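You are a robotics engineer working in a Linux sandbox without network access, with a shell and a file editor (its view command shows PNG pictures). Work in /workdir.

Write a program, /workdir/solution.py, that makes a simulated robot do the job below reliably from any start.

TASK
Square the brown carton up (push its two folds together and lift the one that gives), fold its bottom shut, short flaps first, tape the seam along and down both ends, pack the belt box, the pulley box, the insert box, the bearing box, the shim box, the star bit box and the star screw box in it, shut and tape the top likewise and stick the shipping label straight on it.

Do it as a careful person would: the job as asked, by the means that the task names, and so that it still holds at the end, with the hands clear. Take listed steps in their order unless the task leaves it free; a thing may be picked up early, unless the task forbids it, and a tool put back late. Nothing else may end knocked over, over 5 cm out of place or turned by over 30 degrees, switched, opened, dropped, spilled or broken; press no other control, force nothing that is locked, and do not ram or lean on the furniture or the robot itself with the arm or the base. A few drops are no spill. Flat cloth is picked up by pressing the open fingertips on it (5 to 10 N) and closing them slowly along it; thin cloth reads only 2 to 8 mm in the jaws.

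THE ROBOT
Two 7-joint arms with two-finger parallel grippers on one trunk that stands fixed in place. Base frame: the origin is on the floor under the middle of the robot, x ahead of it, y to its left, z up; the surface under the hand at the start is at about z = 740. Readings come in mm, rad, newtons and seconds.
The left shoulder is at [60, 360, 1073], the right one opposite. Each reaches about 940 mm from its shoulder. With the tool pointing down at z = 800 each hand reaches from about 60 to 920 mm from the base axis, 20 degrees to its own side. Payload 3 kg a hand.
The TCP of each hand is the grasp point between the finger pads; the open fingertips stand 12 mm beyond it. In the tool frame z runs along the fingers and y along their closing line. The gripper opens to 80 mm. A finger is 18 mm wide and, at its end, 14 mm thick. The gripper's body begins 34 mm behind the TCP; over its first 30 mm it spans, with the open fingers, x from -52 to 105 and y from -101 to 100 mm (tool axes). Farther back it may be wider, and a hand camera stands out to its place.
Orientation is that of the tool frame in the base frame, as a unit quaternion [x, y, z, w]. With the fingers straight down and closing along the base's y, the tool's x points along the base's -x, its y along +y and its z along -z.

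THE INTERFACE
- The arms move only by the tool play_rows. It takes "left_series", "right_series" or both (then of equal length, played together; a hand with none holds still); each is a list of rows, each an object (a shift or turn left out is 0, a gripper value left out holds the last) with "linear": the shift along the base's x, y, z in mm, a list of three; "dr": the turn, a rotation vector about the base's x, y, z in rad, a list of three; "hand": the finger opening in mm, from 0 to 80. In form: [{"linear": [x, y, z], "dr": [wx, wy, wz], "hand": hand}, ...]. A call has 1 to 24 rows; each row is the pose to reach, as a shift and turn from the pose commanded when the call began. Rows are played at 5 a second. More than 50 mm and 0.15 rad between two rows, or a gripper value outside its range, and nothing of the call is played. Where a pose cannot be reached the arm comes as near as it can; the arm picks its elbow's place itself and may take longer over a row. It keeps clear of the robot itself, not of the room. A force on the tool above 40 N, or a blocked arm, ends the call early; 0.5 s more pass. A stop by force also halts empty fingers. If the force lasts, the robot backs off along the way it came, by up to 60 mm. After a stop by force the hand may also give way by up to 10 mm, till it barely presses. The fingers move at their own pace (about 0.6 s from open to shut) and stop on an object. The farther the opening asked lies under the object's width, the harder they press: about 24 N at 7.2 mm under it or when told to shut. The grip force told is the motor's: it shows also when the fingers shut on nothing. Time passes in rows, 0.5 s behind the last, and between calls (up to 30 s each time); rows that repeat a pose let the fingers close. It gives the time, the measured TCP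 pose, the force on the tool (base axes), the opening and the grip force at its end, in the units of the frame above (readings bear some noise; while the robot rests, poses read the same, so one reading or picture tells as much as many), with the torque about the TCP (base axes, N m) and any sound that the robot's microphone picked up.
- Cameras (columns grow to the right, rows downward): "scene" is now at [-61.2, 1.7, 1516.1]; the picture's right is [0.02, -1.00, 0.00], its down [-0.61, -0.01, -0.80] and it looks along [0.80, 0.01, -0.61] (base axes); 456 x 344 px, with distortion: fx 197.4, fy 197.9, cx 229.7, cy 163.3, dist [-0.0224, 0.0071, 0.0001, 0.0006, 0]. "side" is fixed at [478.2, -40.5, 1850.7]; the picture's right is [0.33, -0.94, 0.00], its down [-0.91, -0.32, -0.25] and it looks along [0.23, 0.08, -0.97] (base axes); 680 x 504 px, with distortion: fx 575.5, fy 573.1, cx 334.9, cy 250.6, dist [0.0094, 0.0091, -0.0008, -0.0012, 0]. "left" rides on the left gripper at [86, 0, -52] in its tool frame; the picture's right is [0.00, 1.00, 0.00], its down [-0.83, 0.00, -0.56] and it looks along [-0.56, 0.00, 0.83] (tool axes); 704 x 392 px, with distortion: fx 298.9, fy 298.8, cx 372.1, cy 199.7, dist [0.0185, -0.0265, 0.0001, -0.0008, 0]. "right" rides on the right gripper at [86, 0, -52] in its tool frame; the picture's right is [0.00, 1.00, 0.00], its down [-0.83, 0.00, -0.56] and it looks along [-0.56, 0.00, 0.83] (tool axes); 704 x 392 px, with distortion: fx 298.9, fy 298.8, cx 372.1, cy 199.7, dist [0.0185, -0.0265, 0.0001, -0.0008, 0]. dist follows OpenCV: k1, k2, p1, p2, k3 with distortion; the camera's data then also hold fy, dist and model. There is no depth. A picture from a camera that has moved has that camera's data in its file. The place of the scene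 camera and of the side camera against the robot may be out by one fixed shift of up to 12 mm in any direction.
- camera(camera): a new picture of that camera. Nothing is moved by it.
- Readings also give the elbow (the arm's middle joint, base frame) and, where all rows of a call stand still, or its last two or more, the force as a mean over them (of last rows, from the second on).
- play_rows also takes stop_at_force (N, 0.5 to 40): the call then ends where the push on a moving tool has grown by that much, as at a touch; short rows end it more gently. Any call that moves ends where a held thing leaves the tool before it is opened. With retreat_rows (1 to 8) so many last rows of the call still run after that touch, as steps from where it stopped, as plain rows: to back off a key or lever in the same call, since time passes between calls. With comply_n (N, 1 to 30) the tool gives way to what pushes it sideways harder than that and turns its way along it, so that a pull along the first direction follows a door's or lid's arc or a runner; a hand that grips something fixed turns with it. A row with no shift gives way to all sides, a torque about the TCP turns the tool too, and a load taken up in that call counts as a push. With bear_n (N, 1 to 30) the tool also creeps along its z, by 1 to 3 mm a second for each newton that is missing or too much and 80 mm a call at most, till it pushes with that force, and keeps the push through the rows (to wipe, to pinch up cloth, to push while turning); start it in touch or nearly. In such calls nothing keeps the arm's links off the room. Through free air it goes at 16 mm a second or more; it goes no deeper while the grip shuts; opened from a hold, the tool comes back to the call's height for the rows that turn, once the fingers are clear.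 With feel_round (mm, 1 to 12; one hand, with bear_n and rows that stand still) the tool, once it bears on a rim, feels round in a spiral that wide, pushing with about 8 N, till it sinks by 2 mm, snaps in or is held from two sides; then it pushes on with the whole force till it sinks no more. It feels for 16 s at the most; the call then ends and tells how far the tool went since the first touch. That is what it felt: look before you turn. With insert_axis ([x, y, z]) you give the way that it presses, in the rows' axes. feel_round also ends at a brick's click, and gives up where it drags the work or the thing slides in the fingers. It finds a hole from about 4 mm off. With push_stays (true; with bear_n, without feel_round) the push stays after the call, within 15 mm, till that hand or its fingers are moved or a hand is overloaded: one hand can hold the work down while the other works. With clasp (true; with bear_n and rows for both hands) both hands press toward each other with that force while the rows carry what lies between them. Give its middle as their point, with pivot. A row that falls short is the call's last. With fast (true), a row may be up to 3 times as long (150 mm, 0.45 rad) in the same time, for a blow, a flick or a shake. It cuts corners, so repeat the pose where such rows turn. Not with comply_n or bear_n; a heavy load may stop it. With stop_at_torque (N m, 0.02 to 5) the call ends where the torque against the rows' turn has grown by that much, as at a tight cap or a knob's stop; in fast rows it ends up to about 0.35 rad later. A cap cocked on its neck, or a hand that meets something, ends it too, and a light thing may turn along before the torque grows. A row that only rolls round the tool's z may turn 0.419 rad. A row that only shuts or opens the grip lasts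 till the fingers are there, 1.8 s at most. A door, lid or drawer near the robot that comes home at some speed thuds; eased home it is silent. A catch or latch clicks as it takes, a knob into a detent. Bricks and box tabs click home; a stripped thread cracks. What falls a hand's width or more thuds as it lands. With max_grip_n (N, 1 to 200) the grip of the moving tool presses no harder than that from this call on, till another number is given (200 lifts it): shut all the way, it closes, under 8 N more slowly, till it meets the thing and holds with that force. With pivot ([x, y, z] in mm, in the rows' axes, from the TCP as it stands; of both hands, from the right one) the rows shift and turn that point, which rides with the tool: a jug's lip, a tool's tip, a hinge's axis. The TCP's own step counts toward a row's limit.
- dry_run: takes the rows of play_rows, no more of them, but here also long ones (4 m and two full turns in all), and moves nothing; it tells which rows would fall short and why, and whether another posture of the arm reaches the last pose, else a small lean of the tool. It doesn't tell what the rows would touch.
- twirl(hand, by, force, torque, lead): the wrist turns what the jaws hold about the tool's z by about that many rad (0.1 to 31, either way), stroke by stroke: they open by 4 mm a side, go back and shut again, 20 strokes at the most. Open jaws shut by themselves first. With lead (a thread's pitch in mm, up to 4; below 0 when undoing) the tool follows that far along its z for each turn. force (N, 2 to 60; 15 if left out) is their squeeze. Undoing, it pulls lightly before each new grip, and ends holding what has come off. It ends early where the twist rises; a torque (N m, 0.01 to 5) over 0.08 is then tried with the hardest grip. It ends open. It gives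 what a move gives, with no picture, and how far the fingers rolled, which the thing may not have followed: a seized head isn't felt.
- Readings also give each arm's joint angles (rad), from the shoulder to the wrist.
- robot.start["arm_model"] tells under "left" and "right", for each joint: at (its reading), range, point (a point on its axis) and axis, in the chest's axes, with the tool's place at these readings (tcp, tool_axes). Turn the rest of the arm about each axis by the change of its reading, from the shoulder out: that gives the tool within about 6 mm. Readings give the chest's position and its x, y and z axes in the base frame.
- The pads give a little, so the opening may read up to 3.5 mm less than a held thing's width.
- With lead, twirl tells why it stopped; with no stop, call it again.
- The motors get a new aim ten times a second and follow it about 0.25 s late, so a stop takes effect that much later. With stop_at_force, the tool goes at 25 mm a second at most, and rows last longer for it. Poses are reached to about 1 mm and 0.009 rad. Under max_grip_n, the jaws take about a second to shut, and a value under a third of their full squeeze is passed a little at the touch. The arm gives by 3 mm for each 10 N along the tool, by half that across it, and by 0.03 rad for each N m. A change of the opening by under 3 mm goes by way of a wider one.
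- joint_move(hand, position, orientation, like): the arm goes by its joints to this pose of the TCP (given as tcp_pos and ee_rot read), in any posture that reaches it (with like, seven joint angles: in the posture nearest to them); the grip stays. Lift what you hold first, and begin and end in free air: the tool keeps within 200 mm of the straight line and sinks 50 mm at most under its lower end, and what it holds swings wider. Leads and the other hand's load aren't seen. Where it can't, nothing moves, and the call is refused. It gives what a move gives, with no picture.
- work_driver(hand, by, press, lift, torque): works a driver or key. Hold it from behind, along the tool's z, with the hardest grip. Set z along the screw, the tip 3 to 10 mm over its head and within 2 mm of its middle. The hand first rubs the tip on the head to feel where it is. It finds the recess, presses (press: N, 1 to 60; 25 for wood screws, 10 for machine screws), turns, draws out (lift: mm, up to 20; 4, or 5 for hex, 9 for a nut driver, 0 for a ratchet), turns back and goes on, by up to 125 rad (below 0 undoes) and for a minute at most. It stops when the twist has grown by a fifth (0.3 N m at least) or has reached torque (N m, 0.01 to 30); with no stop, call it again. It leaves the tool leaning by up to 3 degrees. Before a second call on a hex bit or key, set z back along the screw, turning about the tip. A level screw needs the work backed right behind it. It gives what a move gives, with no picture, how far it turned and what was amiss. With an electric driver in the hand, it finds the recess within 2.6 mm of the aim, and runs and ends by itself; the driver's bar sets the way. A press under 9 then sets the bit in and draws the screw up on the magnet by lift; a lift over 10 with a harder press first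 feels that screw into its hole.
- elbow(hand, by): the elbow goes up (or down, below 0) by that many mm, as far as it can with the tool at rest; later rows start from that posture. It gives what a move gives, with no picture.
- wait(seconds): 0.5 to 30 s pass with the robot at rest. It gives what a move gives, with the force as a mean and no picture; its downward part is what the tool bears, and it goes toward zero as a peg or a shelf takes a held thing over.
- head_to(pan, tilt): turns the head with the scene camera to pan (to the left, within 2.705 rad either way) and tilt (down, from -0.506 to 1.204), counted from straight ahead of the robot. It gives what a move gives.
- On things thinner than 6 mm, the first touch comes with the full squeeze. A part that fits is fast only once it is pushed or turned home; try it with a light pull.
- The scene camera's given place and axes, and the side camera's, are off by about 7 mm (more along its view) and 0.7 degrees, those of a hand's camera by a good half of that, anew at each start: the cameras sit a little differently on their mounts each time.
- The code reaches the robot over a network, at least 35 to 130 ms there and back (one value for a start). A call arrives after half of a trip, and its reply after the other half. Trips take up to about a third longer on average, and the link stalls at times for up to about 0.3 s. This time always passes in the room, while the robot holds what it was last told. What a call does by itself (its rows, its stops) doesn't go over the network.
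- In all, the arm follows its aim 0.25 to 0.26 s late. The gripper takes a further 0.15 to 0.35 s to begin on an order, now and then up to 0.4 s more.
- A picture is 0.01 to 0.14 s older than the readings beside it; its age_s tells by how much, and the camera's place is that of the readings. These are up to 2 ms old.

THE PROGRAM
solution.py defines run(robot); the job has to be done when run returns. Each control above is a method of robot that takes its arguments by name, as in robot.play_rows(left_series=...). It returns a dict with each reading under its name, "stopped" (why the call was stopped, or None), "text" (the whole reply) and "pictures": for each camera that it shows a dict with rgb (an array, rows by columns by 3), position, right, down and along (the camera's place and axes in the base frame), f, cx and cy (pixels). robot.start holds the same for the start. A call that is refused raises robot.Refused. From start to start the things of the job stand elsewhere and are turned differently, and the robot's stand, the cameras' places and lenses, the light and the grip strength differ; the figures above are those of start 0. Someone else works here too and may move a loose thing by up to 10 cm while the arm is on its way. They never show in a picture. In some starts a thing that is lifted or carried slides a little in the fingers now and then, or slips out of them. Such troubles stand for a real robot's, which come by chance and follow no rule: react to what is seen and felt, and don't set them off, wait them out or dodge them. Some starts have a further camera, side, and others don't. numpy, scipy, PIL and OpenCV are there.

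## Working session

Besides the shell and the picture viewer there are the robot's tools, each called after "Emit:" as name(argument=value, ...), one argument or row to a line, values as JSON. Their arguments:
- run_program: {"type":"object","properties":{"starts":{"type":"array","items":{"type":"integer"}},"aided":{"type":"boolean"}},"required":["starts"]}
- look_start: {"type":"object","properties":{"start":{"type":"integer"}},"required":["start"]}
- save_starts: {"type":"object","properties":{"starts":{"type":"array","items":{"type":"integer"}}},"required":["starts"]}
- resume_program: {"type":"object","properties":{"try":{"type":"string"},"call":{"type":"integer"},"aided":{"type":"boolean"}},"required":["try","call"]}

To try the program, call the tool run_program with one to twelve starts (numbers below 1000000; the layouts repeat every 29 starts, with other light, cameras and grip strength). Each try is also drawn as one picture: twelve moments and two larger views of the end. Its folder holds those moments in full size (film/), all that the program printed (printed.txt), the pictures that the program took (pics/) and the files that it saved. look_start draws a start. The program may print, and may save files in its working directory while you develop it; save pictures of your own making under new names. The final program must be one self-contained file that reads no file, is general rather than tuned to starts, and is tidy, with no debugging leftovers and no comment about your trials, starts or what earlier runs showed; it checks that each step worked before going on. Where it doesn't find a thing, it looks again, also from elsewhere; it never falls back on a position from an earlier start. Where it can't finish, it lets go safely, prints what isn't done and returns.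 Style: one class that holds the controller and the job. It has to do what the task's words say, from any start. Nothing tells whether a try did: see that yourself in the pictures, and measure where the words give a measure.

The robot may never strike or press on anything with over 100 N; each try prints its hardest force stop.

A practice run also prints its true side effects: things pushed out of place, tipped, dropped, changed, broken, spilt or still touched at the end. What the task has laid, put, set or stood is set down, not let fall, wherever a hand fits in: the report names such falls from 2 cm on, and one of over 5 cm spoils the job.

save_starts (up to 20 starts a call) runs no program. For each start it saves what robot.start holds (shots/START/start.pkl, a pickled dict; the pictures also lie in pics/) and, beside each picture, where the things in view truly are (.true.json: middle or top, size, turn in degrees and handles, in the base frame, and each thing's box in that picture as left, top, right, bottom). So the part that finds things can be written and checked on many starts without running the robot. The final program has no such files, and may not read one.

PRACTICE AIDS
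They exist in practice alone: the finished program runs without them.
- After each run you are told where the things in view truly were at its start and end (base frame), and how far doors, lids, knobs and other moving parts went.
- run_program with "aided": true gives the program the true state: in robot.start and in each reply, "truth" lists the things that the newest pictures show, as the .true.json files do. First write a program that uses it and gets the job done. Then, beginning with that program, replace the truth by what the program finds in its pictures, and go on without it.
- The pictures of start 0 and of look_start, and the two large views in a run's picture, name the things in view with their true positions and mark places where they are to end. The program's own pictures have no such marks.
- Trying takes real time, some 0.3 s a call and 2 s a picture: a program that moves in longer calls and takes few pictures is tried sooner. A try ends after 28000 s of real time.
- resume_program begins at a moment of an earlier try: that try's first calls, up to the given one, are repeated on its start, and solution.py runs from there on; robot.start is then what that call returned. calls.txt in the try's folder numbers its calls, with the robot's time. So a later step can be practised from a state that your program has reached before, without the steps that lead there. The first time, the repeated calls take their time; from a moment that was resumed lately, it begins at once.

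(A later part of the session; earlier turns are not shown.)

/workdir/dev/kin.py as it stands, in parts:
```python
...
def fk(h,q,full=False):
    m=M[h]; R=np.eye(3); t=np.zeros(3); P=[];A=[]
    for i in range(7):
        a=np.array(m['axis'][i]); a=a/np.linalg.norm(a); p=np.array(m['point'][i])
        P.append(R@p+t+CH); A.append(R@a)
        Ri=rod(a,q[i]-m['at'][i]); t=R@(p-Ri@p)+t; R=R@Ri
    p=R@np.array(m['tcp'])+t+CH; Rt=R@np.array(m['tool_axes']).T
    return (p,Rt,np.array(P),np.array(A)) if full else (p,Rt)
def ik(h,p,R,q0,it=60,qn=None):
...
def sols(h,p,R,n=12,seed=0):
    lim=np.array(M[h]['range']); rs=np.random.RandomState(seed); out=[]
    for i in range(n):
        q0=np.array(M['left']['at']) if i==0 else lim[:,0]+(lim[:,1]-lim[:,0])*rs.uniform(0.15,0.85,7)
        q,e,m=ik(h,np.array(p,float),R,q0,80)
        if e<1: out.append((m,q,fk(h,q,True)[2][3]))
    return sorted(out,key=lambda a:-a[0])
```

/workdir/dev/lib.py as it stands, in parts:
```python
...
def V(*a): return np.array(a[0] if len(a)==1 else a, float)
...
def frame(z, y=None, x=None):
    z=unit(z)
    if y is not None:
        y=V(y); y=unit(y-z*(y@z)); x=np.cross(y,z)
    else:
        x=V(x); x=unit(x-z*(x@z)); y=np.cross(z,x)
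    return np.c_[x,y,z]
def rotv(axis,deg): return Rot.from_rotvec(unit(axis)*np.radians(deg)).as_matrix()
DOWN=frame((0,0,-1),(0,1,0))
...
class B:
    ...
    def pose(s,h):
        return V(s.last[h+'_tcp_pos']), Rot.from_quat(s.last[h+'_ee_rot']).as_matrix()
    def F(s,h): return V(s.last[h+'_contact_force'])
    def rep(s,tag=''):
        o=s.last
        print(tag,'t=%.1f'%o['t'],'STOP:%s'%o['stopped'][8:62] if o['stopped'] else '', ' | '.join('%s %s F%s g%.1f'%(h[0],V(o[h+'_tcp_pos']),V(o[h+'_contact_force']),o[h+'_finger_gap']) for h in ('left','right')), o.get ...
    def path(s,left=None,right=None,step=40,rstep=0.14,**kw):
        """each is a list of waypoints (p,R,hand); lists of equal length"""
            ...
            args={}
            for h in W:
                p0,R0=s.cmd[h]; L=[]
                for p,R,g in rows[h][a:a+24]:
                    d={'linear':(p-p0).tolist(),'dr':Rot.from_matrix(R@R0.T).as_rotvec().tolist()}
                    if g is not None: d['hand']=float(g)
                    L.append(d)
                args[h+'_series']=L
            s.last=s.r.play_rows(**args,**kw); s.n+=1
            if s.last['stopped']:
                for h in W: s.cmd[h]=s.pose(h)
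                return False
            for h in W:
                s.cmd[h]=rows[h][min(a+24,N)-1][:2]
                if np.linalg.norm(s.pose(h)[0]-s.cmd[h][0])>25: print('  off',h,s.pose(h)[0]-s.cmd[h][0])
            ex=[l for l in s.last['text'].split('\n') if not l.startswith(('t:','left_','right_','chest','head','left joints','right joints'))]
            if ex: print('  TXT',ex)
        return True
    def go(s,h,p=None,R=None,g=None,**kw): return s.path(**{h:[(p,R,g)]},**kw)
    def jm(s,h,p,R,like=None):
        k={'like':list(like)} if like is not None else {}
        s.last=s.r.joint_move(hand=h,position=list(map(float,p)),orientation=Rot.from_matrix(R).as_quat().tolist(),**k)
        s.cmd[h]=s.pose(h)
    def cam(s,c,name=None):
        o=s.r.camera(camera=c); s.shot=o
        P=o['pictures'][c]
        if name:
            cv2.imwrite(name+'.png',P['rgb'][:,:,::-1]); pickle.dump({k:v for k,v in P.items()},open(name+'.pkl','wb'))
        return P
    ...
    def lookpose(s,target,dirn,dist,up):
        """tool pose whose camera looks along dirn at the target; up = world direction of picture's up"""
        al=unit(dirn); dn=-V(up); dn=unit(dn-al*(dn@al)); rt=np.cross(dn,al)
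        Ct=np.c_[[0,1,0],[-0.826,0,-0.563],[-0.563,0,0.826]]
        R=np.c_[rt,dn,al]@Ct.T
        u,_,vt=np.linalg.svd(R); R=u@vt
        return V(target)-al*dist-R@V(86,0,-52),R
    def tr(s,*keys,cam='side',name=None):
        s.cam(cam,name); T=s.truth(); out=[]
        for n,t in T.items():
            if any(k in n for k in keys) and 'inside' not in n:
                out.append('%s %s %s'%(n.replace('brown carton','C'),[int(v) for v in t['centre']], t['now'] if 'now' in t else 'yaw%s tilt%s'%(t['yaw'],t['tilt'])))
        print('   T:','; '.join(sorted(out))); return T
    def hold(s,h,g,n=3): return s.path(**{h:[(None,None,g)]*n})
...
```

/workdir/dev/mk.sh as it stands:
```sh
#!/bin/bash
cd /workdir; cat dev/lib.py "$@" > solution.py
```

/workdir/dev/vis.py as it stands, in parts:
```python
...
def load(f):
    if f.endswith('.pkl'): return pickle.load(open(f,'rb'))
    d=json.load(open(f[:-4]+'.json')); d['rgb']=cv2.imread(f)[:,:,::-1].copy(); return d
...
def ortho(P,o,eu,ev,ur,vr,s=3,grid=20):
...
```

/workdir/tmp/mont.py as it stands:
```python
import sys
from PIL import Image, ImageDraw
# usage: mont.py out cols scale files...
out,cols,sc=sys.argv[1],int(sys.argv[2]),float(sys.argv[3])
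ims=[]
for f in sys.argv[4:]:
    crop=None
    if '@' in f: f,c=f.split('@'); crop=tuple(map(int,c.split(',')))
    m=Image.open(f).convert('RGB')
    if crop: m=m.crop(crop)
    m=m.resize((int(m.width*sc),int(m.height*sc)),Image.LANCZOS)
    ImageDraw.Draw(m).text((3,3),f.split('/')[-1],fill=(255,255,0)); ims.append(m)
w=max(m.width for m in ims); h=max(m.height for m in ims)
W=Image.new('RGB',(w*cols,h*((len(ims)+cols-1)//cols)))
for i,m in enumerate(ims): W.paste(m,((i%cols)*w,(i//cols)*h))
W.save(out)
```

Emit:
resume_program(
  try="005_start5",
  call=8,
  aided=true,
)

```text
start 5: the program ran to its end; ended at 117 s after 90 calls; force stops 0; side effects: none; picture: runs/012_start5/film.png
truly, at the start (base frame, mm): brown carton middle [725.0, 130.0, 742.0], turned -90.0 degrees; belt box middle [710.0, 320.0, 754.0], turned -92.0 degrees; brown carton inside top [680.0, 130.0, 823.0], turned -90.0 degrees; pulley box middle [800.0, 310.0, 755.0], turned -86.0 degrees; insert box middle [625.0, 315.0, 751.0], turned -87.0 degrees; bearing box middle [640.0, 415.0, 754.0], turned -95.0 degrees; shim box middle [885.0, 340.0, 750.0], turned -88.0 degrees; star bit box middle [805.0, 415.0, 750.0], turned -94.0 degrees; star screw box middle [725.0, 420.0, 751.0], turned -84.0 degrees; shipping label middle [845.0, -380.0, 815.0], turned -90.0 degrees; brown carton back bottom flap middle [634.0, -30.0, 751.0], turned to 0.0 degrees (shut 90.0, open 0.0); brown carton back wall middle [725.0, -30.0, 751.0], turned to 178.0 degrees (shut 90.0, open 0.0); brown carton front bottom flap middle [634.0, 130.0, 742.0], turned to 0.0 degrees (shut 90.0, open 0.0); brown carton left bottom flap middle [638.0, 160.0, 748.0], turned to 0.0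 degrees (shut 90.0, open 0.0); brown carton left wall middle [725.0, 160.0, 748.0], turned to 2.0 degrees (shut 90.0, open 0.0); red tape gun middle [744.0, -241.0, 769.0], turned 2.0 degrees
truly, at the end (base frame, mm): brown carton middle [606.0, 84.0, 742.0], turned -90.0 degrees; belt box middle [710.0, 320.0, 754.0], turned -92.0 degrees; brown carton inside top [561.0, 84.0, 823.0], turned -90.0 degrees; pulley box middle [800.0, 310.0, 755.0], turned -86.0 degrees; insert box middle [625.0, 315.0, 751.0], turned -87.0 degrees; bearing box middle [640.0, 415.0, 754.0], turned -95.0 degrees; shim box middle [885.0, 340.0, 750.0], turned -88.0 degrees; star bit box middle [805.0, 415.0, 750.0], turned -94.0 degrees; star screw box middle [725.0, 420.0, 751.0], turned -84.0 degrees; shipping label middle [845.0, -380.0, 815.0], turned -90.0 degrees; brown carton left wall middle [606.0, 115.0, 748.0], turned to 2.0 degrees (shut 90.0, open 0.0); brown carton back wall middle [606.0, -75.0, 751.0], turned to 178.0 degrees (shut 90.0, open 0.0); brown carton left top flap middle [693.0, 115.0, 748.0], turned to 0.0 degrees (shut 90.0, open 0.0); brown carton left bottom flap middle [518.0, 114.0, 748.0], turned to 0.0 degrees (shut 90.0, open 0.0); brown carton right bottom flap middle [519.0, -106.0, 745.0], turned to -0.0 degrees (shut 90.0, open 0.0); brown carton front top flap middle [697.0, 85.0, 742.0], turned to 0.0 degrees (shut 90.0, open 0.0)
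truly, parts that move: brown carton back bottom flap turns from 90 (shut) to 0 (open) degrees: 0 at the start, 0 to 0 on the way, 0 at the end; brown carton back wall turns from 90 (shut) to 0 (open) degrees: 178 at the start, 174.8 to 178 on the way, 178 at the end; brown carton front bottom flap turns from 90 (shut) to 0 (open) degrees: 0 at the start, 0 to 0 on the way, 0 at the end; brown carton left bottom flap turns from 90 (shut) to 0 (open) degrees: 0 at the start, 0 to 0 on the way, 0 at the end; brown carton left wall turns from 90 (shut) to 0 (open) degrees: 2 at the start, 2 to 5.2 on the way, 2 at the end; brown carton right wall turns from 90 (shut) to 0 (open) degrees: 2 at the start, 2 to 5.2 on the way, 2 at the end; brown carton right bottom flap turns from 90 (shut) to 0 (open) degrees: -0 at the start, -0 to -0 on the way, -0 at the end; brown carton left top flap turns from 90 (shut) to 0 (open) degrees: 0 at the start, 0 to 0 on the way, 0 at the end
(6, 12, 743, 750, 22, 0) lift 8.4 [-0.2 19.5  2.9] [  0.4 -20.2   0.1] zl 755.3 5.1
(6, 12, 743, 750, 27, 0) lift 8.7 [-0.6 26.9 -0.6] [ -0.2 -24.6   1.2] zl 755.0 5.2
(6, 12, 743, 750, 27, 40) lift 8.7 [-0.1 27.8  3.3] [  0.4 -26.9   2.2] zl 755.0 5.2
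(6, 12, 743, 747, 27, 0) lift 7.6 [-0.1 28.3 -0.3] [  0.1 -28.3   0.2] zl 755.0 2.0
(6, 12, 741.5, 749, 27, 0) lift 6.9 [ 0.3 28.7  3.3] [  0.9 -27.9   0.7] zl 754.0 4.5
(12, 12, 744.5, 749, 27, 0) lift 6.3 [ 0.6 26.4  3.5] [ -1.5 -26.5   0.1] zl 756.4 4.3
(6, 6, 743, 744, 27, 0) lift 6.6 [ 0.  29.5  1.2] [  0.  -29.7  -0.4] zl 755.3 2.1
(6, 6, 743, 744, 35, 0) lift 6.9 [ 0.  34.9  1.3] [ -0.3 -35.6   0.3] zl 755.0 2.0
(-6, 12, 741, 750, 27, 0) lift 7.6 [-0.2 27.1  3.4] [ -1.1 -27.6   0.9] zl 754.8 4.7
```

```bash
cd /workdir; cat > dev/e4.py <<'E'
def run(robot):
    b=B(robot)
    b.cmd={'left':(V(605,220,755),b.cmd['left'][1]),'right':(V(605,-210,755),b.cmd['right'][1])}
    RL0=rotv(Z,-90)@DOWN; RR0=rotv(Z,90)@DOWN
    def tcp(corner,R): return V(corner)-R@V(-9,0,12)
    RL=rotv(X,-6)@RL0; RR=rotv(X,10)@RR0
    def P(d,a=2):
        a=np.radians(a)
        return dict(left=[(tcp((605,195-d,743),RL),RL,40)],right=[(tcp((605,-25-160*np.cos(a)+d,744.4+160*np.sin(a)),RR),RR,40)])
    b.path(**P(-8),step=8); b.path(**P(0),step=4)
    d=8
    for k in range(3):
        ok=b.path(**P(d),step=2); f=b.F('left')[1]; d+=(27-f)/2.2
    b.rep(d); d0=d
    for a,k in ((5,1),(10,1),(15,1),(20,0.9),(30,0.7),(40,0.55),(50,0.45),(55,0.4)):
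        ok=b.path(**P(d0*k,a),step=3); b.rep(a); b.tr('left wall',name='s%d'%a)
        if not ok: return
    b.cam('left','l'); b.cam('right','r')
    for a,k in ((45,0.3),(35,0.1),(30,-0.5)):
        ok=b.path(**P(d0*k,a),step=3); b.rep(a)
    b.tr('left wall','right wall',name='rel')
    b.path(left=[(b.cmd['left'][0]+V(0,10,0),),((605,230,950),)],right=[(b.cmd['right'][0]+V(0,-10,0),),((605,-200,950),)])
    b.tr('left wall','right wall',name='rel2')
    b.go('left',(450,150,1000),DOWN,80); b.hold('left',80)
    for i,Rz in enumerate((0,-90)):
        b.go('left',(450,150,1000),rotv(Z,Rz)@DOWN)
        p,R=b.lookpose((450,150,1070),(0,1,0),330,(0,0,1)); b.go('right',p,R); b.hold('right',80); b.rep(); b.cam('right','hand%d'%i); print(b.pose('left'))
E
dev/mk.sh dev/e4.py
```

```text
(no output)
```

Emit:
resume_program(
  try="005_start5",
  call=8,
  aided=true,
)

```text
start 5: the program ran to its end; ended at 60 s after 39 calls; force stops 0; side effects: none; picture: runs/013_start5/film.png
truly, at the start (base frame, mm): brown carton middle [725.0, 130.0, 742.0], turned -90.0 degrees; belt box middle [710.0, 320.0, 754.0], turned -92.0 degrees; brown carton inside top [680.0, 130.0, 823.0], turned -90.0 degrees; pulley box middle [800.0, 310.0, 755.0], turned -86.0 degrees; insert box middle [625.0, 315.0, 751.0], turned -87.0 degrees; bearing box middle [640.0, 415.0, 754.0], turned -95.0 degrees; shim box middle [885.0, 340.0, 750.0], turned -88.0 degrees; star bit box middle [805.0, 415.0, 750.0], turned -94.0 degrees; star screw box middle [725.0, 420.0, 751.0], turned -84.0 degrees; shipping label middle [845.0, -380.0, 815.0], turned -90.0 degrees; brown carton back bottom flap middle [634.0, -30.0, 751.0], turned to 0.0 degrees (shut 90.0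, open 0.0); brown carton back wall middle [725.0, -30.0, 751.0], turned to 178.0 degrees (shut 90.0, open 0.0); brown carton front bottom flap middle [634.0, 130.0, 742.0], turned to 0.0 degrees (shut 90.0, open 0.0); brown carton left bottom flap middle [638.0, 160.0, 748.0], turned to 0.0 degrees (shut 90.0, open 0.0); brown carton left wall middle [725.0, 160.0, 748.0], turned to 2.0 degrees (shut 90.0, open 0.0); red tape gun middle [744.0, -241.0, 769.0], turned 2.0 degrees
truly, at the end (base frame, mm): brown carton middle [606.0, 85.0, 742.0], turned -90.0 degrees; belt box middle [710.0, 320.0, 754.0], turned -92.0 degrees; brown carton inside top [561.0, 85.0, 823.0], turned -90.0 degrees; pulley box middle [800.0, 310.0, 755.0], turned -86.0 degrees; insert box middle [625.0, 315.0, 751.0], turned -87.0 degrees; bearing box middle [640.0, 415.0, 754.0], turned -95.0 degrees; shim box middle [885.0, 340.0, 750.0], turned -88.0 degrees; star bit box middle [805.0, 415.0, 750.0], turned -94.0 degrees; star screw box middle [725.0, 420.0, 751.0], turned -84.0 degrees; shipping label middle [845.0, -380.0, 815.0], turned -90.0 degrees; brown carton back bottom flap middle [515.0, -69.0, 791.0], turned to 0.0 degrees (shut 90.0, open 0.0); brown carton back wall middle [606.0, -68.0, 791.0], turned to 163.4 degrees (shut 90.0, open 0.0); brown carton right bottom flap middle [519.0, -102.0, 765.0], turned to -0.0 degrees (shut 90.0, open 0.0); brown carton right wall middle [606.0, -102.0, 765.0], turned to 16.6 degrees (shut 90.0, open 0.0); brown carton left bottom flap middle [518.0, 119.0, 768.0], turned to 0.0 degrees (shut 90.0, open 0.0); brown carton back top flap middle [697.0, -68.0, 791.0], turned to 0.0 degrees (shut 90.0, open 0.0)
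truly, parts that move: brown carton back bottom flap turns from 90 (shut) to 0 (open) degrees: 0 at the start, 0 to 0 on the way, 0 at the end; brown carton back wall turns from 90 (shut) to 0 (open) degrees: 178 at the start, 122.6 to 178 on the way, 163.4 at the end; brown carton front bottom flap turns from 90 (shut) to 0 (open) degrees: 0 at the start, 0 to 0 on the way, 0 at the end; brown carton left bottom flap turns from 90 (shut) to 0 (open) degrees: 0 at the start, 0 to 0 on the way, 0 at the end; brown carton left wall turns from 90 (shut) to 0 (open) degrees: 2 at the start, 2 to 57.4 on the way, 16.6 at the end; brown carton right wall turns from 90 (shut) to 0 (open) degrees: 2 at the start, 2 to 57.4 on the way, 16.6 at the end; brown carton right bottom flap turns from 90 (shut) to 0 (open) degrees: -0 at the start, -0 to -0 on the way, -0 at the end; brown carton left top flap turns from 90 (shut) to 0 (open) degrees: 0 at the start, 0 to 0 on the way, 0 at the end
 l [607.4 204.3 755.8] F[-0.3 27.2  3.5] g40.3 | r [ 606.2 -194.8  759.7] F[ -0.2 -26.    1.3] g39.9 
5 t=20.9  l [607.7 203.8 755.7] F[-1.7 27.8  2.9] g40.3 | r [ 606.5 -194.6  768.3] F[  0.1 -26.2   1.3] g39.9 
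   T: C left wall [608, 115, 753] 5.1
10 t=22.6  l [607.7 203.7 755.6] F[ 0.7 29.7  3.3] g40.3 | r [ 606.6 -193.2  781.8] F[ -0.6 -25.9   2.5] g39.9 
   T: C left wall [608, 116, 759] 10.0
15 t=24.2  l [607.7 203.8 755.6] F[ 0.5 28.3  2.3] g40.3 | r [ 608.2 -189.7  797.5] F[ -2.4 -27.1   6.6] g39.9 
   T: C left wall [609, 118, 767] 15.9
20 t=25.9  l [606.9 204.1 755.5] F[ 0.1 25.4  3.4] g40.3 | r [ 606.9 -185.1  812. ] F[ -1.3 -23.9   6.9] g39.9 
   T: C left wall [608, 120, 774] 21.3
30 t=28.3  l [607.  203.6 755.3] F[-1.5 19.7  2.9] g40.3 | r [ 606.6 -173.4  837.1] F[ -1.  -16.4   7.2] g39.9 
   T: C left wall [608, 126, 787] 31.4
40 t=30.8  l [606.7 203.7 755.2] F[ 0.8 13.7  0.5] g40.3 | r [ 606.5 -157.   859.9] F[ -0.1 -11.9   8. ] g39.9 
   T: C left wall [608, 134, 798] 41.6
50 t=33.2  l [605.7 203.8 755. ] F[ 0.7 10.1  0.2] g40.3 | r [ 606.  -136.1  880.1] F[ 0.7 -7.9  8. ] g39.9 
   T: C left wall [607, 145, 808] 52.2
55 t=34.9  l [605.9 203.8 754.8] F[ 1.   9.5 -0.7] g40.3 | r [ 605.9 -124.6  888.7] F[ 0.2 -8.9  7. ] g39.9 
   T: C left wall [607, 151, 812] 57.4
45 t=37.7  l [605.7 203.3 755.2] F[ 1.   7.7 -2. ] g40.3 | r [ 605.1 -147.7  870.7] F[-1.  -7.6  7.3] g39.9 
35 t=40.2  l [605.1 204.8 755. ] F[-0.2  2.9  1.5] g40.3 | r [ 605.4 -166.5  847.4] F[-0.6 -2.8  1.6] g39.9 
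30 t=42.2  l [606.6 211.9 755.1] F[-0.5 -0.3  0.8] g40.3 | r [ 604.5 -182.5  833.9] F[ 0.5  0.9 -0.4] g39.9 
   T: C left wall [606, 119, 768] 16.6; C right wall [606, -102, 765] 16.6
   T: C left wall [606, 119, 768] 16.6; C right wall [606, -102, 765] 16.6
  off right [ 82.  -59.2 -37.8]
  TXT ['right hand out of reach, approached as far as the arm can: row 12 (row 12: joint 2, 5 at its end (1 is at the shoulder); short by 10.0 mm and 0.175 rad)']
  off right [ 82.1 -59.4 -37.9]
 t=55.1  l [ 451.2  150.5 1000.7] F[ 0.   0.4 -0.1] g79.7 | r [ 532.1 -148.   990.3] F[0.4 0.  1. ] g79.9 
(array([ 451.2,  150.5, 1000.7]), array([[-1., -0.,  0.],
       [-0.,  1.,  0.],
       [-0., -0., -1.]]))
  off right [ 82.  -59.4 -37.9]
  off right [ 82.  -59.4 -37.9]
 t=60.0  l [ 450.6  149.1 1000.7] F[0.1 0.4 0.8] g79.7 | r [ 532.  -148.   990.3] F[ 0.2  0.6 -0.2] g79.9 
(array([ 450.6,  149.1, 1000.7]), array([[ 0.,  1.,  0.],
       [ 1.,  0., -0.],
       [-0.,  0., -1.]]))
```

```bash
cd /workdir/runs/013_start5; python3 ../../tmp/mont.py ../../tmp/a.png 2 1.3 hand0.png hand1.png l.png r.png; cat calls.txt | tr '\n' ';' | sed 's/play_rows/p/g'
```

```text
1 3.5 s p;2 5.4 s p;3 7.3 s p;4 8.1 s p;5 8.8 s p;6 11.2 s p;7 12.1 s p;8 14.1 s p;9 15.5 s p;10 16.5 s p;11 17.8 s p;12 19.0 s p;13 19.8 s p;14 20.9 s p;15 21.0 s camera;16 22.6 s p;17 22.6 s camera;18 24.2 s p;19 24.3 s camera;20 25.9 s p;21 25.9 s camera;22 28.3 s p;23 28.4 s camera;24 30.8 s p;25 30.8 s camera;26 33.2 s p;27 33.3 s camera;28 34.9 s p;29 34.9 s camera;30 35.0 s camera;31 35.1 s camera;32 37.7 s p;33 40.2 s p;34 42.2 s p;35 42.3 s camera;36 44.0 s p;37 44.1 s camera;38 47.1 s p;39 48.3 s p;40 49.0 s p;41 53.3 s p;42 55.1 s p;43 55.1 s camera;44 58.1 s p;45 58.9 s p;46 60.0 s p;47 60.1 s camera;
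```

View /workdir/tmp/a.png

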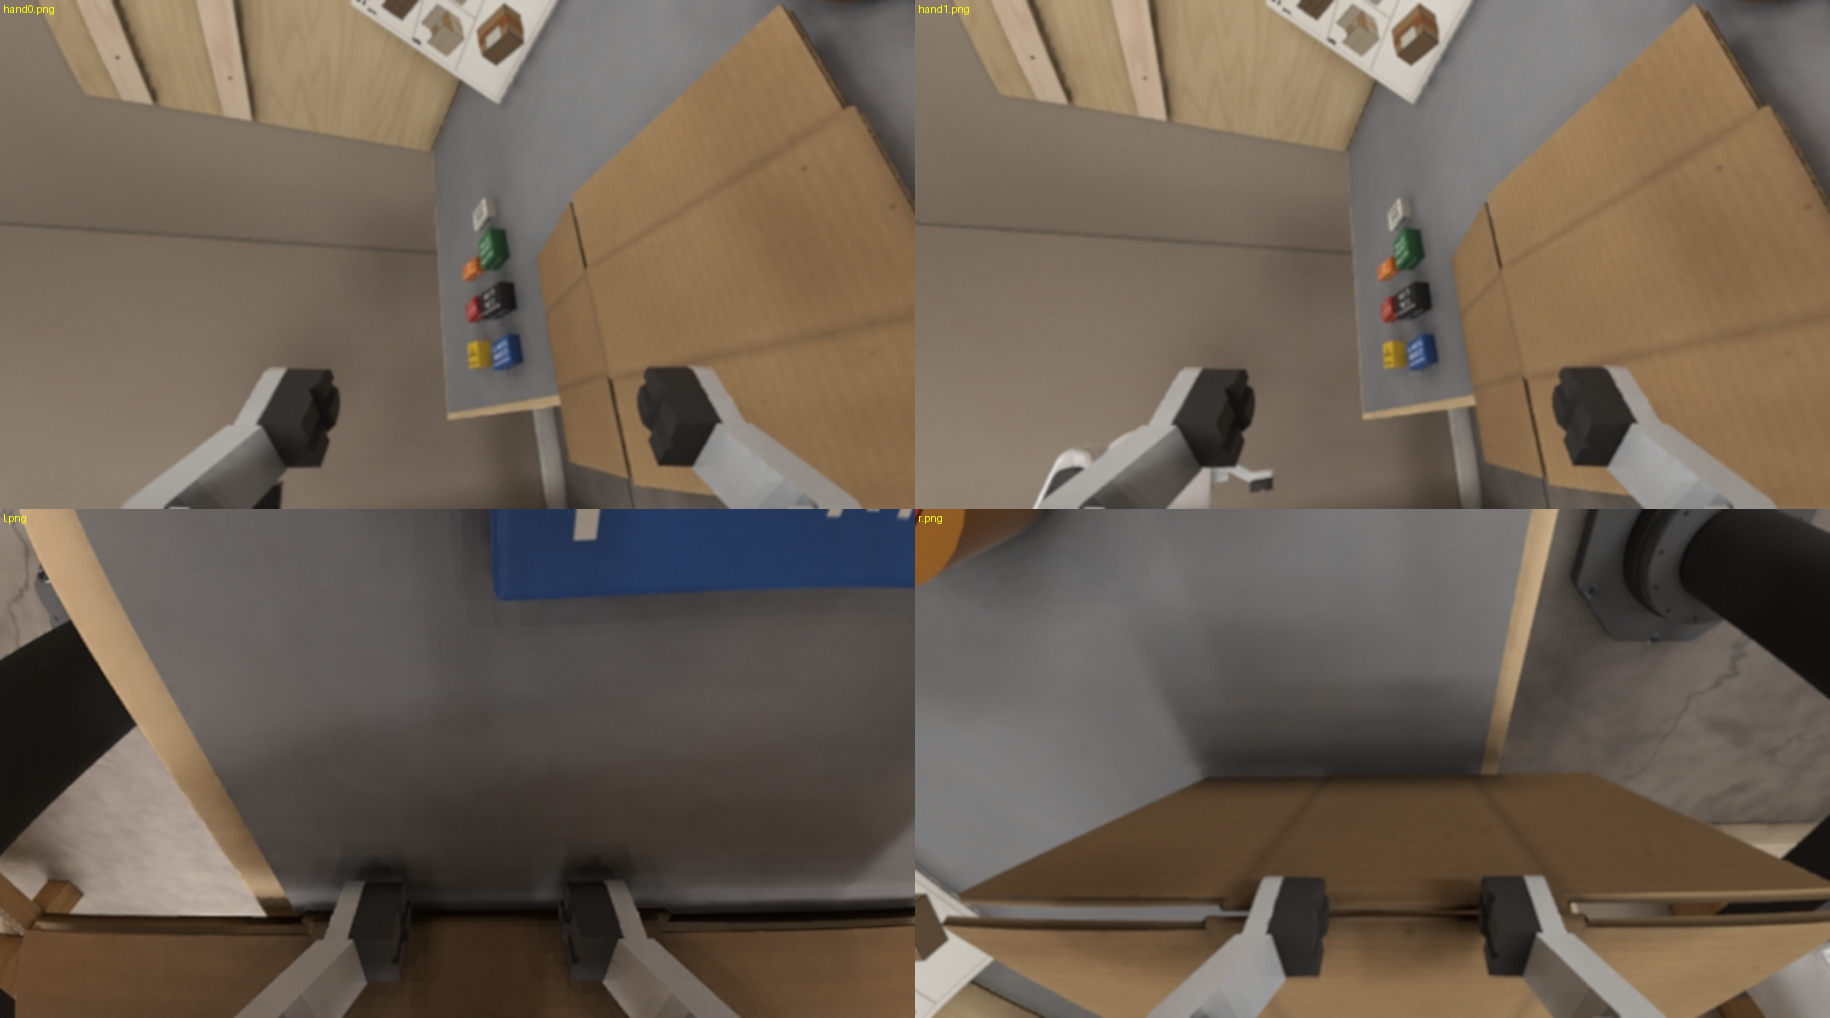

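```bash
cd /workdir; python3 - <<'E'
s=open('dev/lib.py').read()
s=s.replace("""            if ex: print('  TXT',ex)""","""            if ex: print('  TXT',ex)
            for h in W:
                if any(l.startswith(h+' hand out of reach') for l in ex): s.cmd[h]=s.pose(h); return False""")
s=s.replace("'left joints','right joints'))]","'left joints','right joints','stops so far'))]")
open('dev/lib.py','w').write(s)
E
cat > dev/e4.py <<'E'
def run(robot):
    b=B(robot)
    H=frame((0,-1,0),x=(0,0,1))
    for i,RL in enumerate((frame((0,-1,0),x=(-1,0,0)),frame((0,-1,0),x=(0,0,-1)),frame((0,-1,0),x=(0,0,1)))):
        try: b.jm('left',(400,20,900),RL)
        except robot.Refused as e: print(e); continue
        p,R=b.lookpose((400,70,900),(0,0.15,-1),300,(0,-1,0))
        b.go('right',p,R); b.rep(); b.cam('right','hand%d'%i); pickle.dump(b.pose('left'),open('lp%d.pkl'%i,'wb')); print(b.last['left_joint angles'])
    b.go('left',(400,100,950))
    p,R=b.lookpose((400,100,950),(0,1,-0.2),260,(0,0,-1))
    b.go('right',p+V(0,-30,50),R);b.go('right',p,R); b.rep(); b.cam('right','hand3'); pickle.dump(b.pose('left'),open('lp3.pkl','wb'))
E
dev/mk.sh dev/e4.py
```

```text
(no output)
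```

Emit:
run_program(
  starts=[5],
)

```text
start 5: the program ran to its end; ended at 20 s after 13 calls; force stops 0; side effects: none; picture: runs/014_start5/film.png
truly, at the start (base frame, mm): brown carton middle [725.0, 130.0, 742.0], turned -90.0 degrees; belt box middle [710.0, 320.0, 754.0], turned -92.0 degrees; brown carton inside top [680.0, 130.0, 823.0], turned -90.0 degrees; pulley box middle [800.0, 310.0, 755.0], turned -86.0 degrees; insert box middle [625.0, 315.0, 751.0], turned -87.0 degrees; bearing box middle [640.0, 415.0, 754.0], turned -95.0 degrees; shim box middle [885.0, 340.0, 750.0], turned -88.0 degrees; star bit box middle [805.0, 415.0, 750.0], turned -94.0 degrees; star screw box middle [725.0, 420.0, 751.0], turned -84.0 degrees; shipping label middle [845.0, -380.0, 815.0], turned -90.0 degrees; brown carton back bottom flap middle [634.0, -30.0, 751.0], turned to 0.0 degrees (shut 90.0, open 0.0); brown carton back wall middle [725.0, -30.0, 751.0], turned to 178.0 degrees (shut 90.0, open 0.0); brown carton front bottom flap middle [634.0, 130.0, 742.0], turned to 0.0 degrees (shut 90.0, open 0.0); brown carton left bottom flap middle [638.0, 160.0, 748.0], turned to 0.0 degrees (shut 90.0, open 0.0); brown carton left wall middle [725.0, 160.0, 748.0], turned to 2.0 degrees (shut 90.0, open 0.0); red tape gun middle [744.0, -241.0, 769.0], turned 2.0 degrees
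truly, at the end (base frame, mm): brown carton middle [725.0, 130.0, 742.0], turned -90.0 degrees; belt box middle [710.0, 320.0, 754.0], turned -92.0 degrees; brown carton inside top [680.0, 130.0, 823.0], turned -90.0 degrees; pulley box middle [800.0, 310.0, 755.0], turned -86.0 degrees; insert box middle [625.0, 315.0, 751.0], turned -87.0 degrees; bearing box middle [640.0, 415.0, 754.0], turned -95.0 degrees; shim box middle [885.0, 340.0, 750.0], turned -88.0 degrees; star bit box middle [805.0, 415.0, 750.0], turned -94.0 degrees; star screw box middle [725.0, 420.0, 751.0], turned -84.0 degrees; shipping label middle [845.0, -380.0, 815.0], turned -90.0 degrees; brown carton front bottom flap middle [634.0, 130.0, 742.0], turned to 0.0 degrees (shut 90.0, open 0.0); brown carton left bottom flap middle [638.0, 160.0, 748.0], turned to 0.0 degrees (shut 90.0, open 0.0); brown carton back bottom flap middle [634.0, -30.0, 751.0], turned to 0.0 degrees (shut 90.0, open 0.0); brown carton left wall middle [725.0, 160.0, 748.0], turned to 2.0 degrees (shut 90.0, open 0.0); brown carton back wall middle [725.0, -30.0, 751.0], turned to 178.0 degrees (shut 90.0, open 0.0)
truly, parts that move: brown carton back bottom flap turns from 90 (shut) to 0 (open) degrees: 0 at the start, 0 to 0 on the way, 0 at the end; brown carton back wall turns from 90 (shut) to 0 (open) degrees: 178 at the start, 178 to 178 on the way, 178 at the end; brown carton front bottom flap turns from 90 (shut) to 0 (open) degrees: 0 at the start, 0 to 0 on the way, 0 at the end; brown carton left bottom flap turns from 90 (shut) to 0 (open) degrees: 0 at the start, 0 to 0 on the way, 0 at the end; brown carton left wall turns from 90 (shut) to 0 (open) degrees: 2 at the start, 2 to 2 on the way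, 2 at the end; brown carton back top flap turns from 90 (shut) to 0 (open) degrees: 0 at the start, 0 to 0 on the way, 0 at the end
 t=6.2  l [400.   19.9 900. ] F[-0.1  0.   0.2] g80.1 | r [ 398.9   78.9 1111.5] F[ 0.1 -0.4 -0.4] g80.0 
[-0.565, 0.579, 0.92, 2.553, 1.763, 1.086, -1.471]
 t=9.8  l [399.9  19.5 899.9] F[ 0.2 -0.8 -0.5] g80.1 | r [ 398.9   78.7 1111.6] F[ 0.  -0.4 -0.3] g80.0 
[0.274, 0.344, 0.115, 2.576, 1.937, 1.45, -2.95]
 t=15.5  l [400.3  20.1 900. ] F[-0.3 -0.7  0.5] g80.1 | r [ 398.9   78.8 1111.5] F[-0.3 -0.1  0.3] g80.0 
[-0.175, 0.408, 0.545, 2.562, 1.857, 1.307, 0.152]
 t=20.1  l [400.4  99.6 949.9] F[ 1.   0.1 -0.3] g80.1 | r [ 399.1  -58.4 1024.4] F[-1.2 -0.5  0.2] g80.0
```

```bash
cd /workdir; python3 -c "
import sys; sys.path.insert(0,'dev')
from vis import *
o=[]
for i in range(4):
    P=load(f'runs/014_start5/hand{i}.pkl'); p,R=pickle.load(open(f'runs/014_start5/lp{i}.pkl','rb'))
    if i==0: o.append(ortho(P,p,R[:,1],R[:,2],(-150,150),(-200,30),3,20))
    elif i==1: o.append(ortho(P,p,R[:,1],R[:,2],(-150,150),(-200,30),3,20))
    elif i==2: o.append(ortho(P,p,R[:,1],R[:,2],(-150,150),(-200,30),3,20))
    print(R.round(1))
P=load(f'runs/014_start5/hand0.pkl'); p,R=pickle.load(open(f'runs/014_start5/lp0.pkl','rb'))
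o[0]=ortho(P,p,R[:,0],R[:,2],(-150,150),(-200,30),3,20)
P=load(f'runs/014_start5/hand3.pkl'); p,R=pickle.load(open(f'runs/014_start5/lp3.pkl','rb'))
o.append(ortho(P,p-40*R[:,2],R[:,1],R[:,0],(-150,150),(-100,130),3,20))
cv2.imwrite('tmp/b.png',np.vstack([np.hstack(o[:2]),np.hstack(o[2:])]))"
```

```text
[[-1.  0.  0.]
 [ 0.  0. -1.]
 [-0. -1. -0.]]
[[ 0.  1. -0.]
 [ 0. -0. -1.]
 [-1.  0. -0.]]
[[ 0. -1. -0.]
 [ 0.  0. -1.]
 [ 1. -0.  0.]]
[[ 0. -1.  0.]
 [ 0.  0. -1.]
 [ 1.  0.  0.]]
```

View /workdir/tmp/b.png

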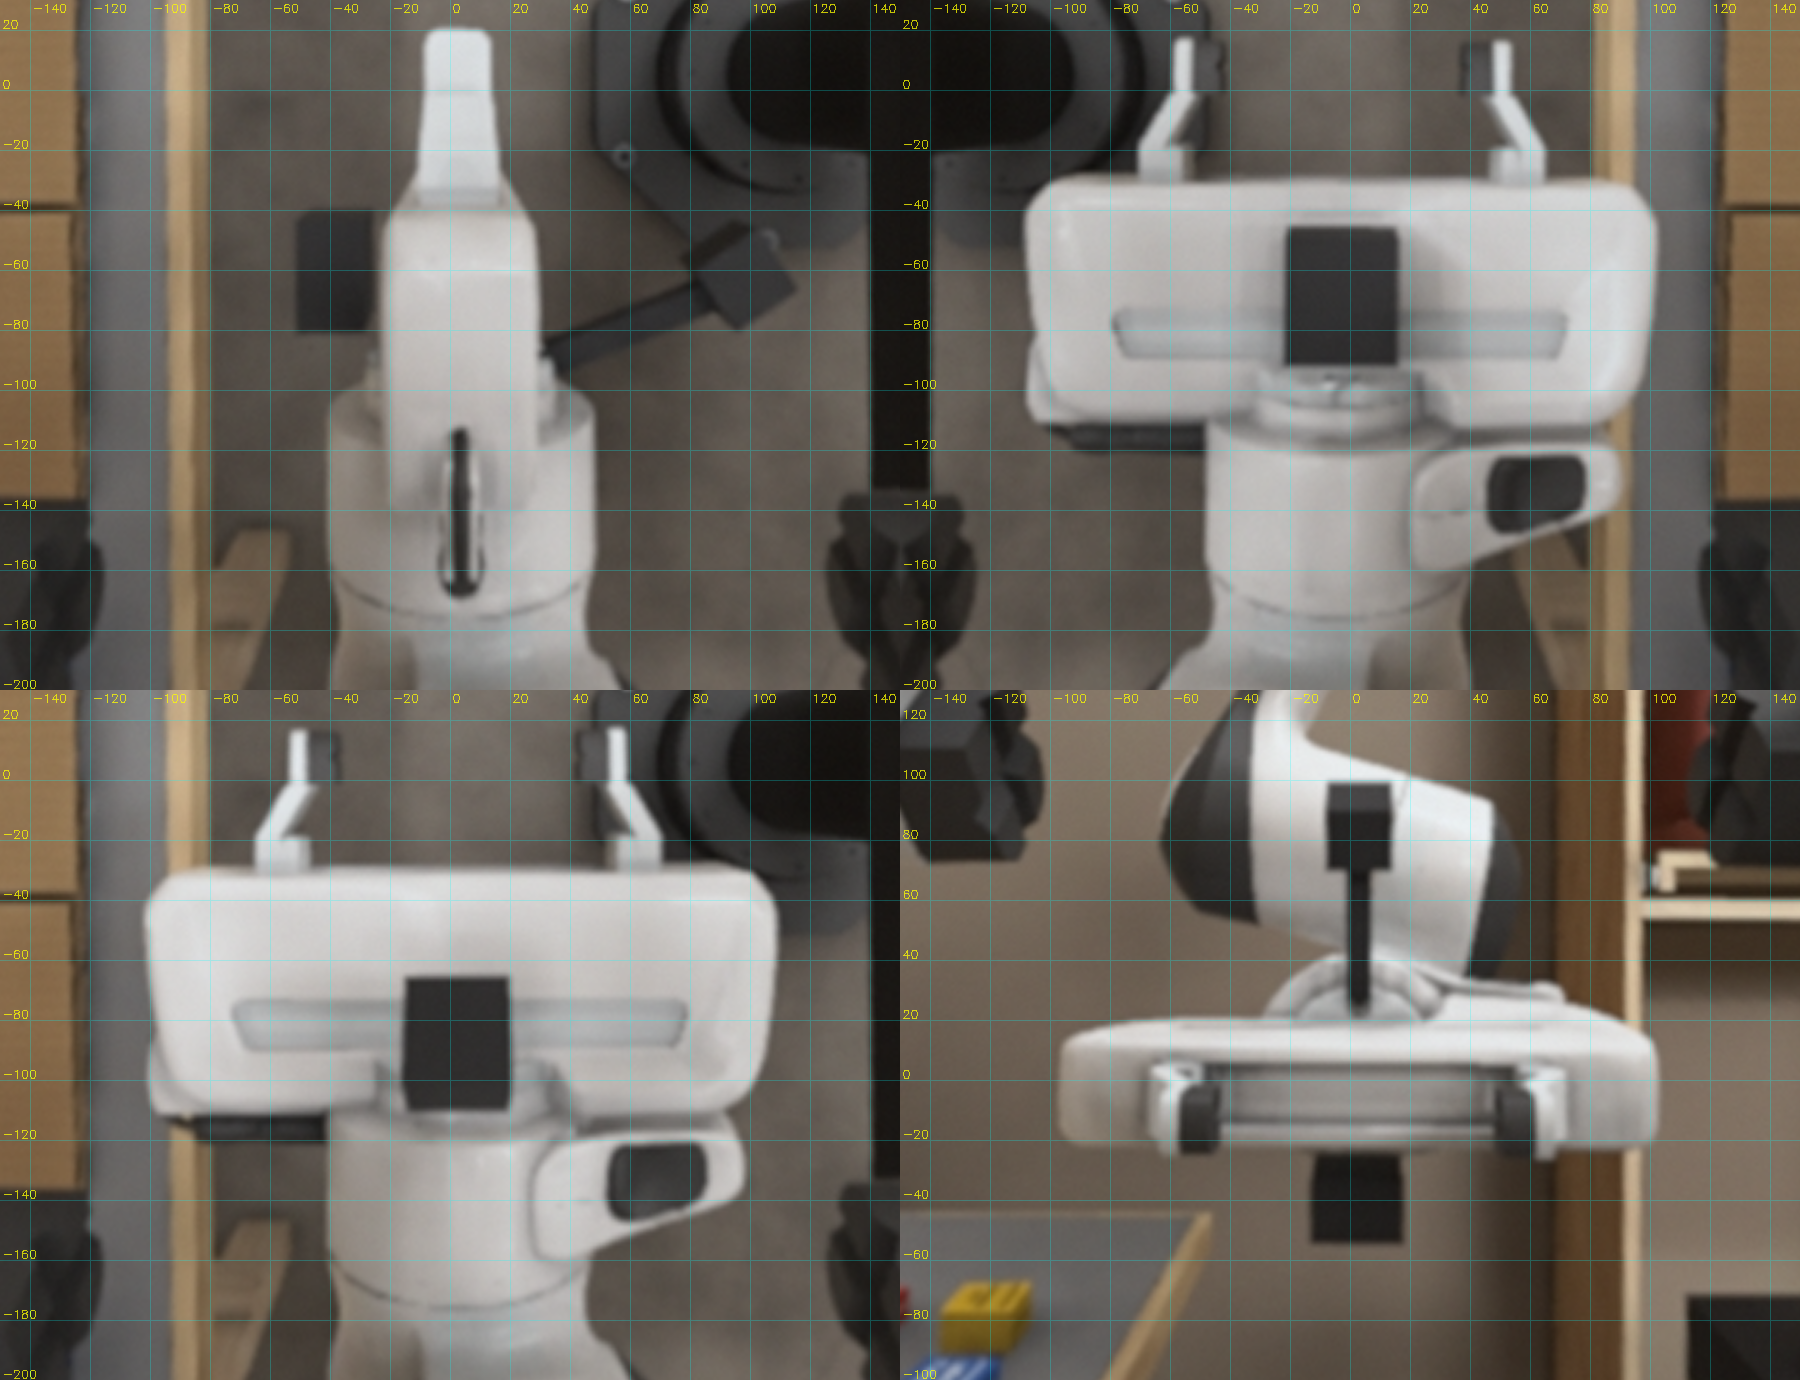

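```bash
cd /workdir; cat > tmp/k1.py <<'E'
import sys; sys.path.insert(0,'dev')
from lib import *
from kin import *
np.set_printoptions(precision=2)
def pinch(c,Rc,phi,sl=1,sr=1,r1=125,r2=35,toe=15):
    eu,eh,ew=Rc.T; a=np.radians(phi); t=np.radians(toe)
    d=eu*np.cos(a)+ew*np.sin(a); n=-eu*np.sin(a)+ew*np.cos(a)
    L=(c-110*eu+d*(r1-80)+1.8*n-109*eh, frame(eh*np.cos(t)+d*np.sin(t),x=-d*sl))
    R=(c+110*eu+d*(r2-80)-1.8*n-109*eh, frame(eh*np.cos(t)-d*np.sin(t),x=d*sr))
    return L,R
R0=np.c_[-Y,X,Z]
seq=[(V(606,7,767),R0,16.6),(V(606,20,900),R0,40),(V(640,40,900),rotv(Y,45)@R0,60),(V(660,40,900),rotv(Y,90)@R0,90),(V(660,40,900),rotv(Y,90)@R0,135),(V(660,40,900),rotv(Z,45)@rotv(Y,90)@R0,90),(V(660,40,871),rotv(Z,90)@rotv(Y,90)@R0,90)]
for h,i in (('left',0),('right',1)):
  for s in (1,-1):
    print(h,s)
    P=[pinch(*a,s,s)[i] for a in seq]
    for m,q,e in sols(h,*P[0],n=10)[:1]:
        print('  ',P[0][0],round(m,2),q,e)
        for A,B_ in zip(P,P[1:]):
            rv=Rot.from_matrix(B_[1]@A[1].T).as_rotvec()
            for f in np.linspace(0.2,1,5): q,er,m=ik(h,A[0]+(B_[0]-A[0])*f,Rot.from_rotvec(rv*f).as_matrix()@A[1],q,30)
            print('  ',B_[0],round(er,1),round(m,2),q)
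print('gun')
def gunpose(roller,th,t=X,n=Z):
    a=t*np.cos(np.radians(th))-n*np.sin(np.radians(th)); b=t*np.sin(np.radians(th))+n*np.cos(np.radians(th)); c=np.cross(a,b)
    return V(roller)-188*a+33*b, np.c_[-a,b,-c]
for top in (921,841):
    q=None
    for r,th in (((782,40,top-45),105),((782,40,top+12),100),((600,40,top+12),85),((538,40,top+12),50),((538,40,top-50),30),((538,40,top-50),70)):
        p,R=gunpose(r,th)
        if q is None: q=sols('right',p,R,n=20)[0][1]
        q,er,m=ik('right',p,R,q); print(p,round(er,1),round(m,2),q,fk('right',q,True)[2][3])
E
python3 tmp/k1.py
```

```text
left 1
   [497.    74.39 781.58] 0.21 [ 0.73  0.77  0.05  2.46 -2.62  1.74  1.86] [ 264.48  170.69 1243.38]
   [497.    96.69 930.3 ] 0.0 0.05 [ 0.14  0.35  0.55  2.71 -2.72  1.7   2.03]
   [ 591.12  129.06 1005.27] 0.0 0.55 [-1.13  0.95  1.6   2.44 -2.31  0.93  1.31]
   [ 705.   151.8 1009. ] 0.0 1.03 [-0.66  0.7   1.18  1.8  -0.93  0.97  0.87]
   [ 690.55  183.09 1009.  ] 0.0 0.68 [-0.09  0.36  0.45  1.82 -0.49  0.94  1.4 ]
   [ 612.77  150.87 1009.  ] 0.0 0.67 [ 0.45  0.15 -0.03  2.07 -0.32  0.85  1.4 ]
   [548.2  85.  980. ] 0.0 0.41 [ 1.8   0.85 -1.43  1.98  0.64  1.22  1.66]
left -1
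   [497.    74.39 781.58] 0.65 [ 1.68  1.03 -0.66  2.39 -2.2   1.26 -0.85] [  77.94   51.55 1178.91]
   [497.    96.69 930.3 ] 0.0 0.4 [ 1.95  0.69 -1.04  2.63 -2.31  1.23 -0.58]
   [ 591.12  129.06 1005.27] 0.0 0.43 [ 1.2   0.09 -0.82  2.27 -2.43  0.24 -0.95]
   [ 705.   151.8 1009. ] 0.0 0.91 [ 0.35  0.33 -0.02  1.86 -0.12  0.7  -2.74]
   [ 690.55  183.09 1009.  ] 0.0 1.2 [ 0.38  0.32 -0.06  1.84 -0.28  0.88 -1.87]
   [ 612.77  150.87 1009.  ] 0.0 0.97 [ 0.44  0.15 -0.02  2.07 -0.32  0.85 -1.74]
   [548.2  85.  980. ] 0.0 1.02 [ 0.58  0.21 -0.    2.01 -0.25  1.07 -0.86]
right 1
   [497.   -60.39 752.42] 0.44 [ 1.25  0.84 -0.35  2.37 -2.42  1.35  1.51] [ 178.22  -97.5  1227.15]
   [497.   -56.69 869.7 ] 0.0 0.42 [ 1.46  0.44 -0.62  2.52 -2.45  1.05  0.92]
   [534.73 -49.06 948.88] 0.0 0.64 [ 0.91  0.15 -0.42  2.4  -0.98  0.1  -1.2 ]
   [ 615.   -71.8 1009. ] 0.0 0.96 [ 0.29  0.44  0.19  1.6   0.04  1.35 -2.69]
   [ 629.45 -103.09 1009.  ] 0.0 0.58 [-0.4   0.79  1.16  1.54 -0.72  1.57 -3.07]
   [ 707.23  -70.87 1009.  ] 0.0 0.5 [-0.1   1.11  1.22  0.96 -1.    1.83 -3.15]
   [771.8  -5.  980. ] 105.8 0.0 [ 0.29  1.13  0.68  0.63 -0.82  1.66 -3.65]
right -1
   [497.   -60.39 752.42] 0.58 [ 1.62  1.   -0.63  2.34 -2.28  1.13 -1.45] [  95.24  -55.78 1186.39]
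   [497.   -56.69 869.7 ] 0.0 0.46 [ 1.8   0.62 -0.93  2.49 -2.4   0.9  -2.05]
   [534.73 -49.06 948.88] 0.0 0.12 [ 1.53  0.59 -1.16  1.98 -2.26 -0.46 -2.79]
   [ 615.   -71.8 1009. ] 705.9 0.0 [ 0.83  0.97 -1.49  0.61 -1.95 -0.58 -2.97]
   [ 629.45 -103.09 1009.  ] 686.8 0.0 [ 0.81  0.97 -1.45  0.59 -2.04 -0.58 -3.65]
   [ 707.23  -70.87 1009.  ] 560.9 0.0 [ 0.69  1.18 -1.56  0.57 -1.66 -0.58 -3.65]
   [771.8  -5.  980. ] 440.9 0.0 [ 0.64  1.27 -1.09  0.66 -1.62 -0.58 -3.65]
gunTraceback (most recent call last):
  File "/workdir/tmp/k1.py", line 31, in <module>
    if q is None: q=sols('right',p,R,n=20)[0][1]
                    ~~~~~~~~~~~~~~~~~~~~~~^^^
IndexError: list index out of range
```

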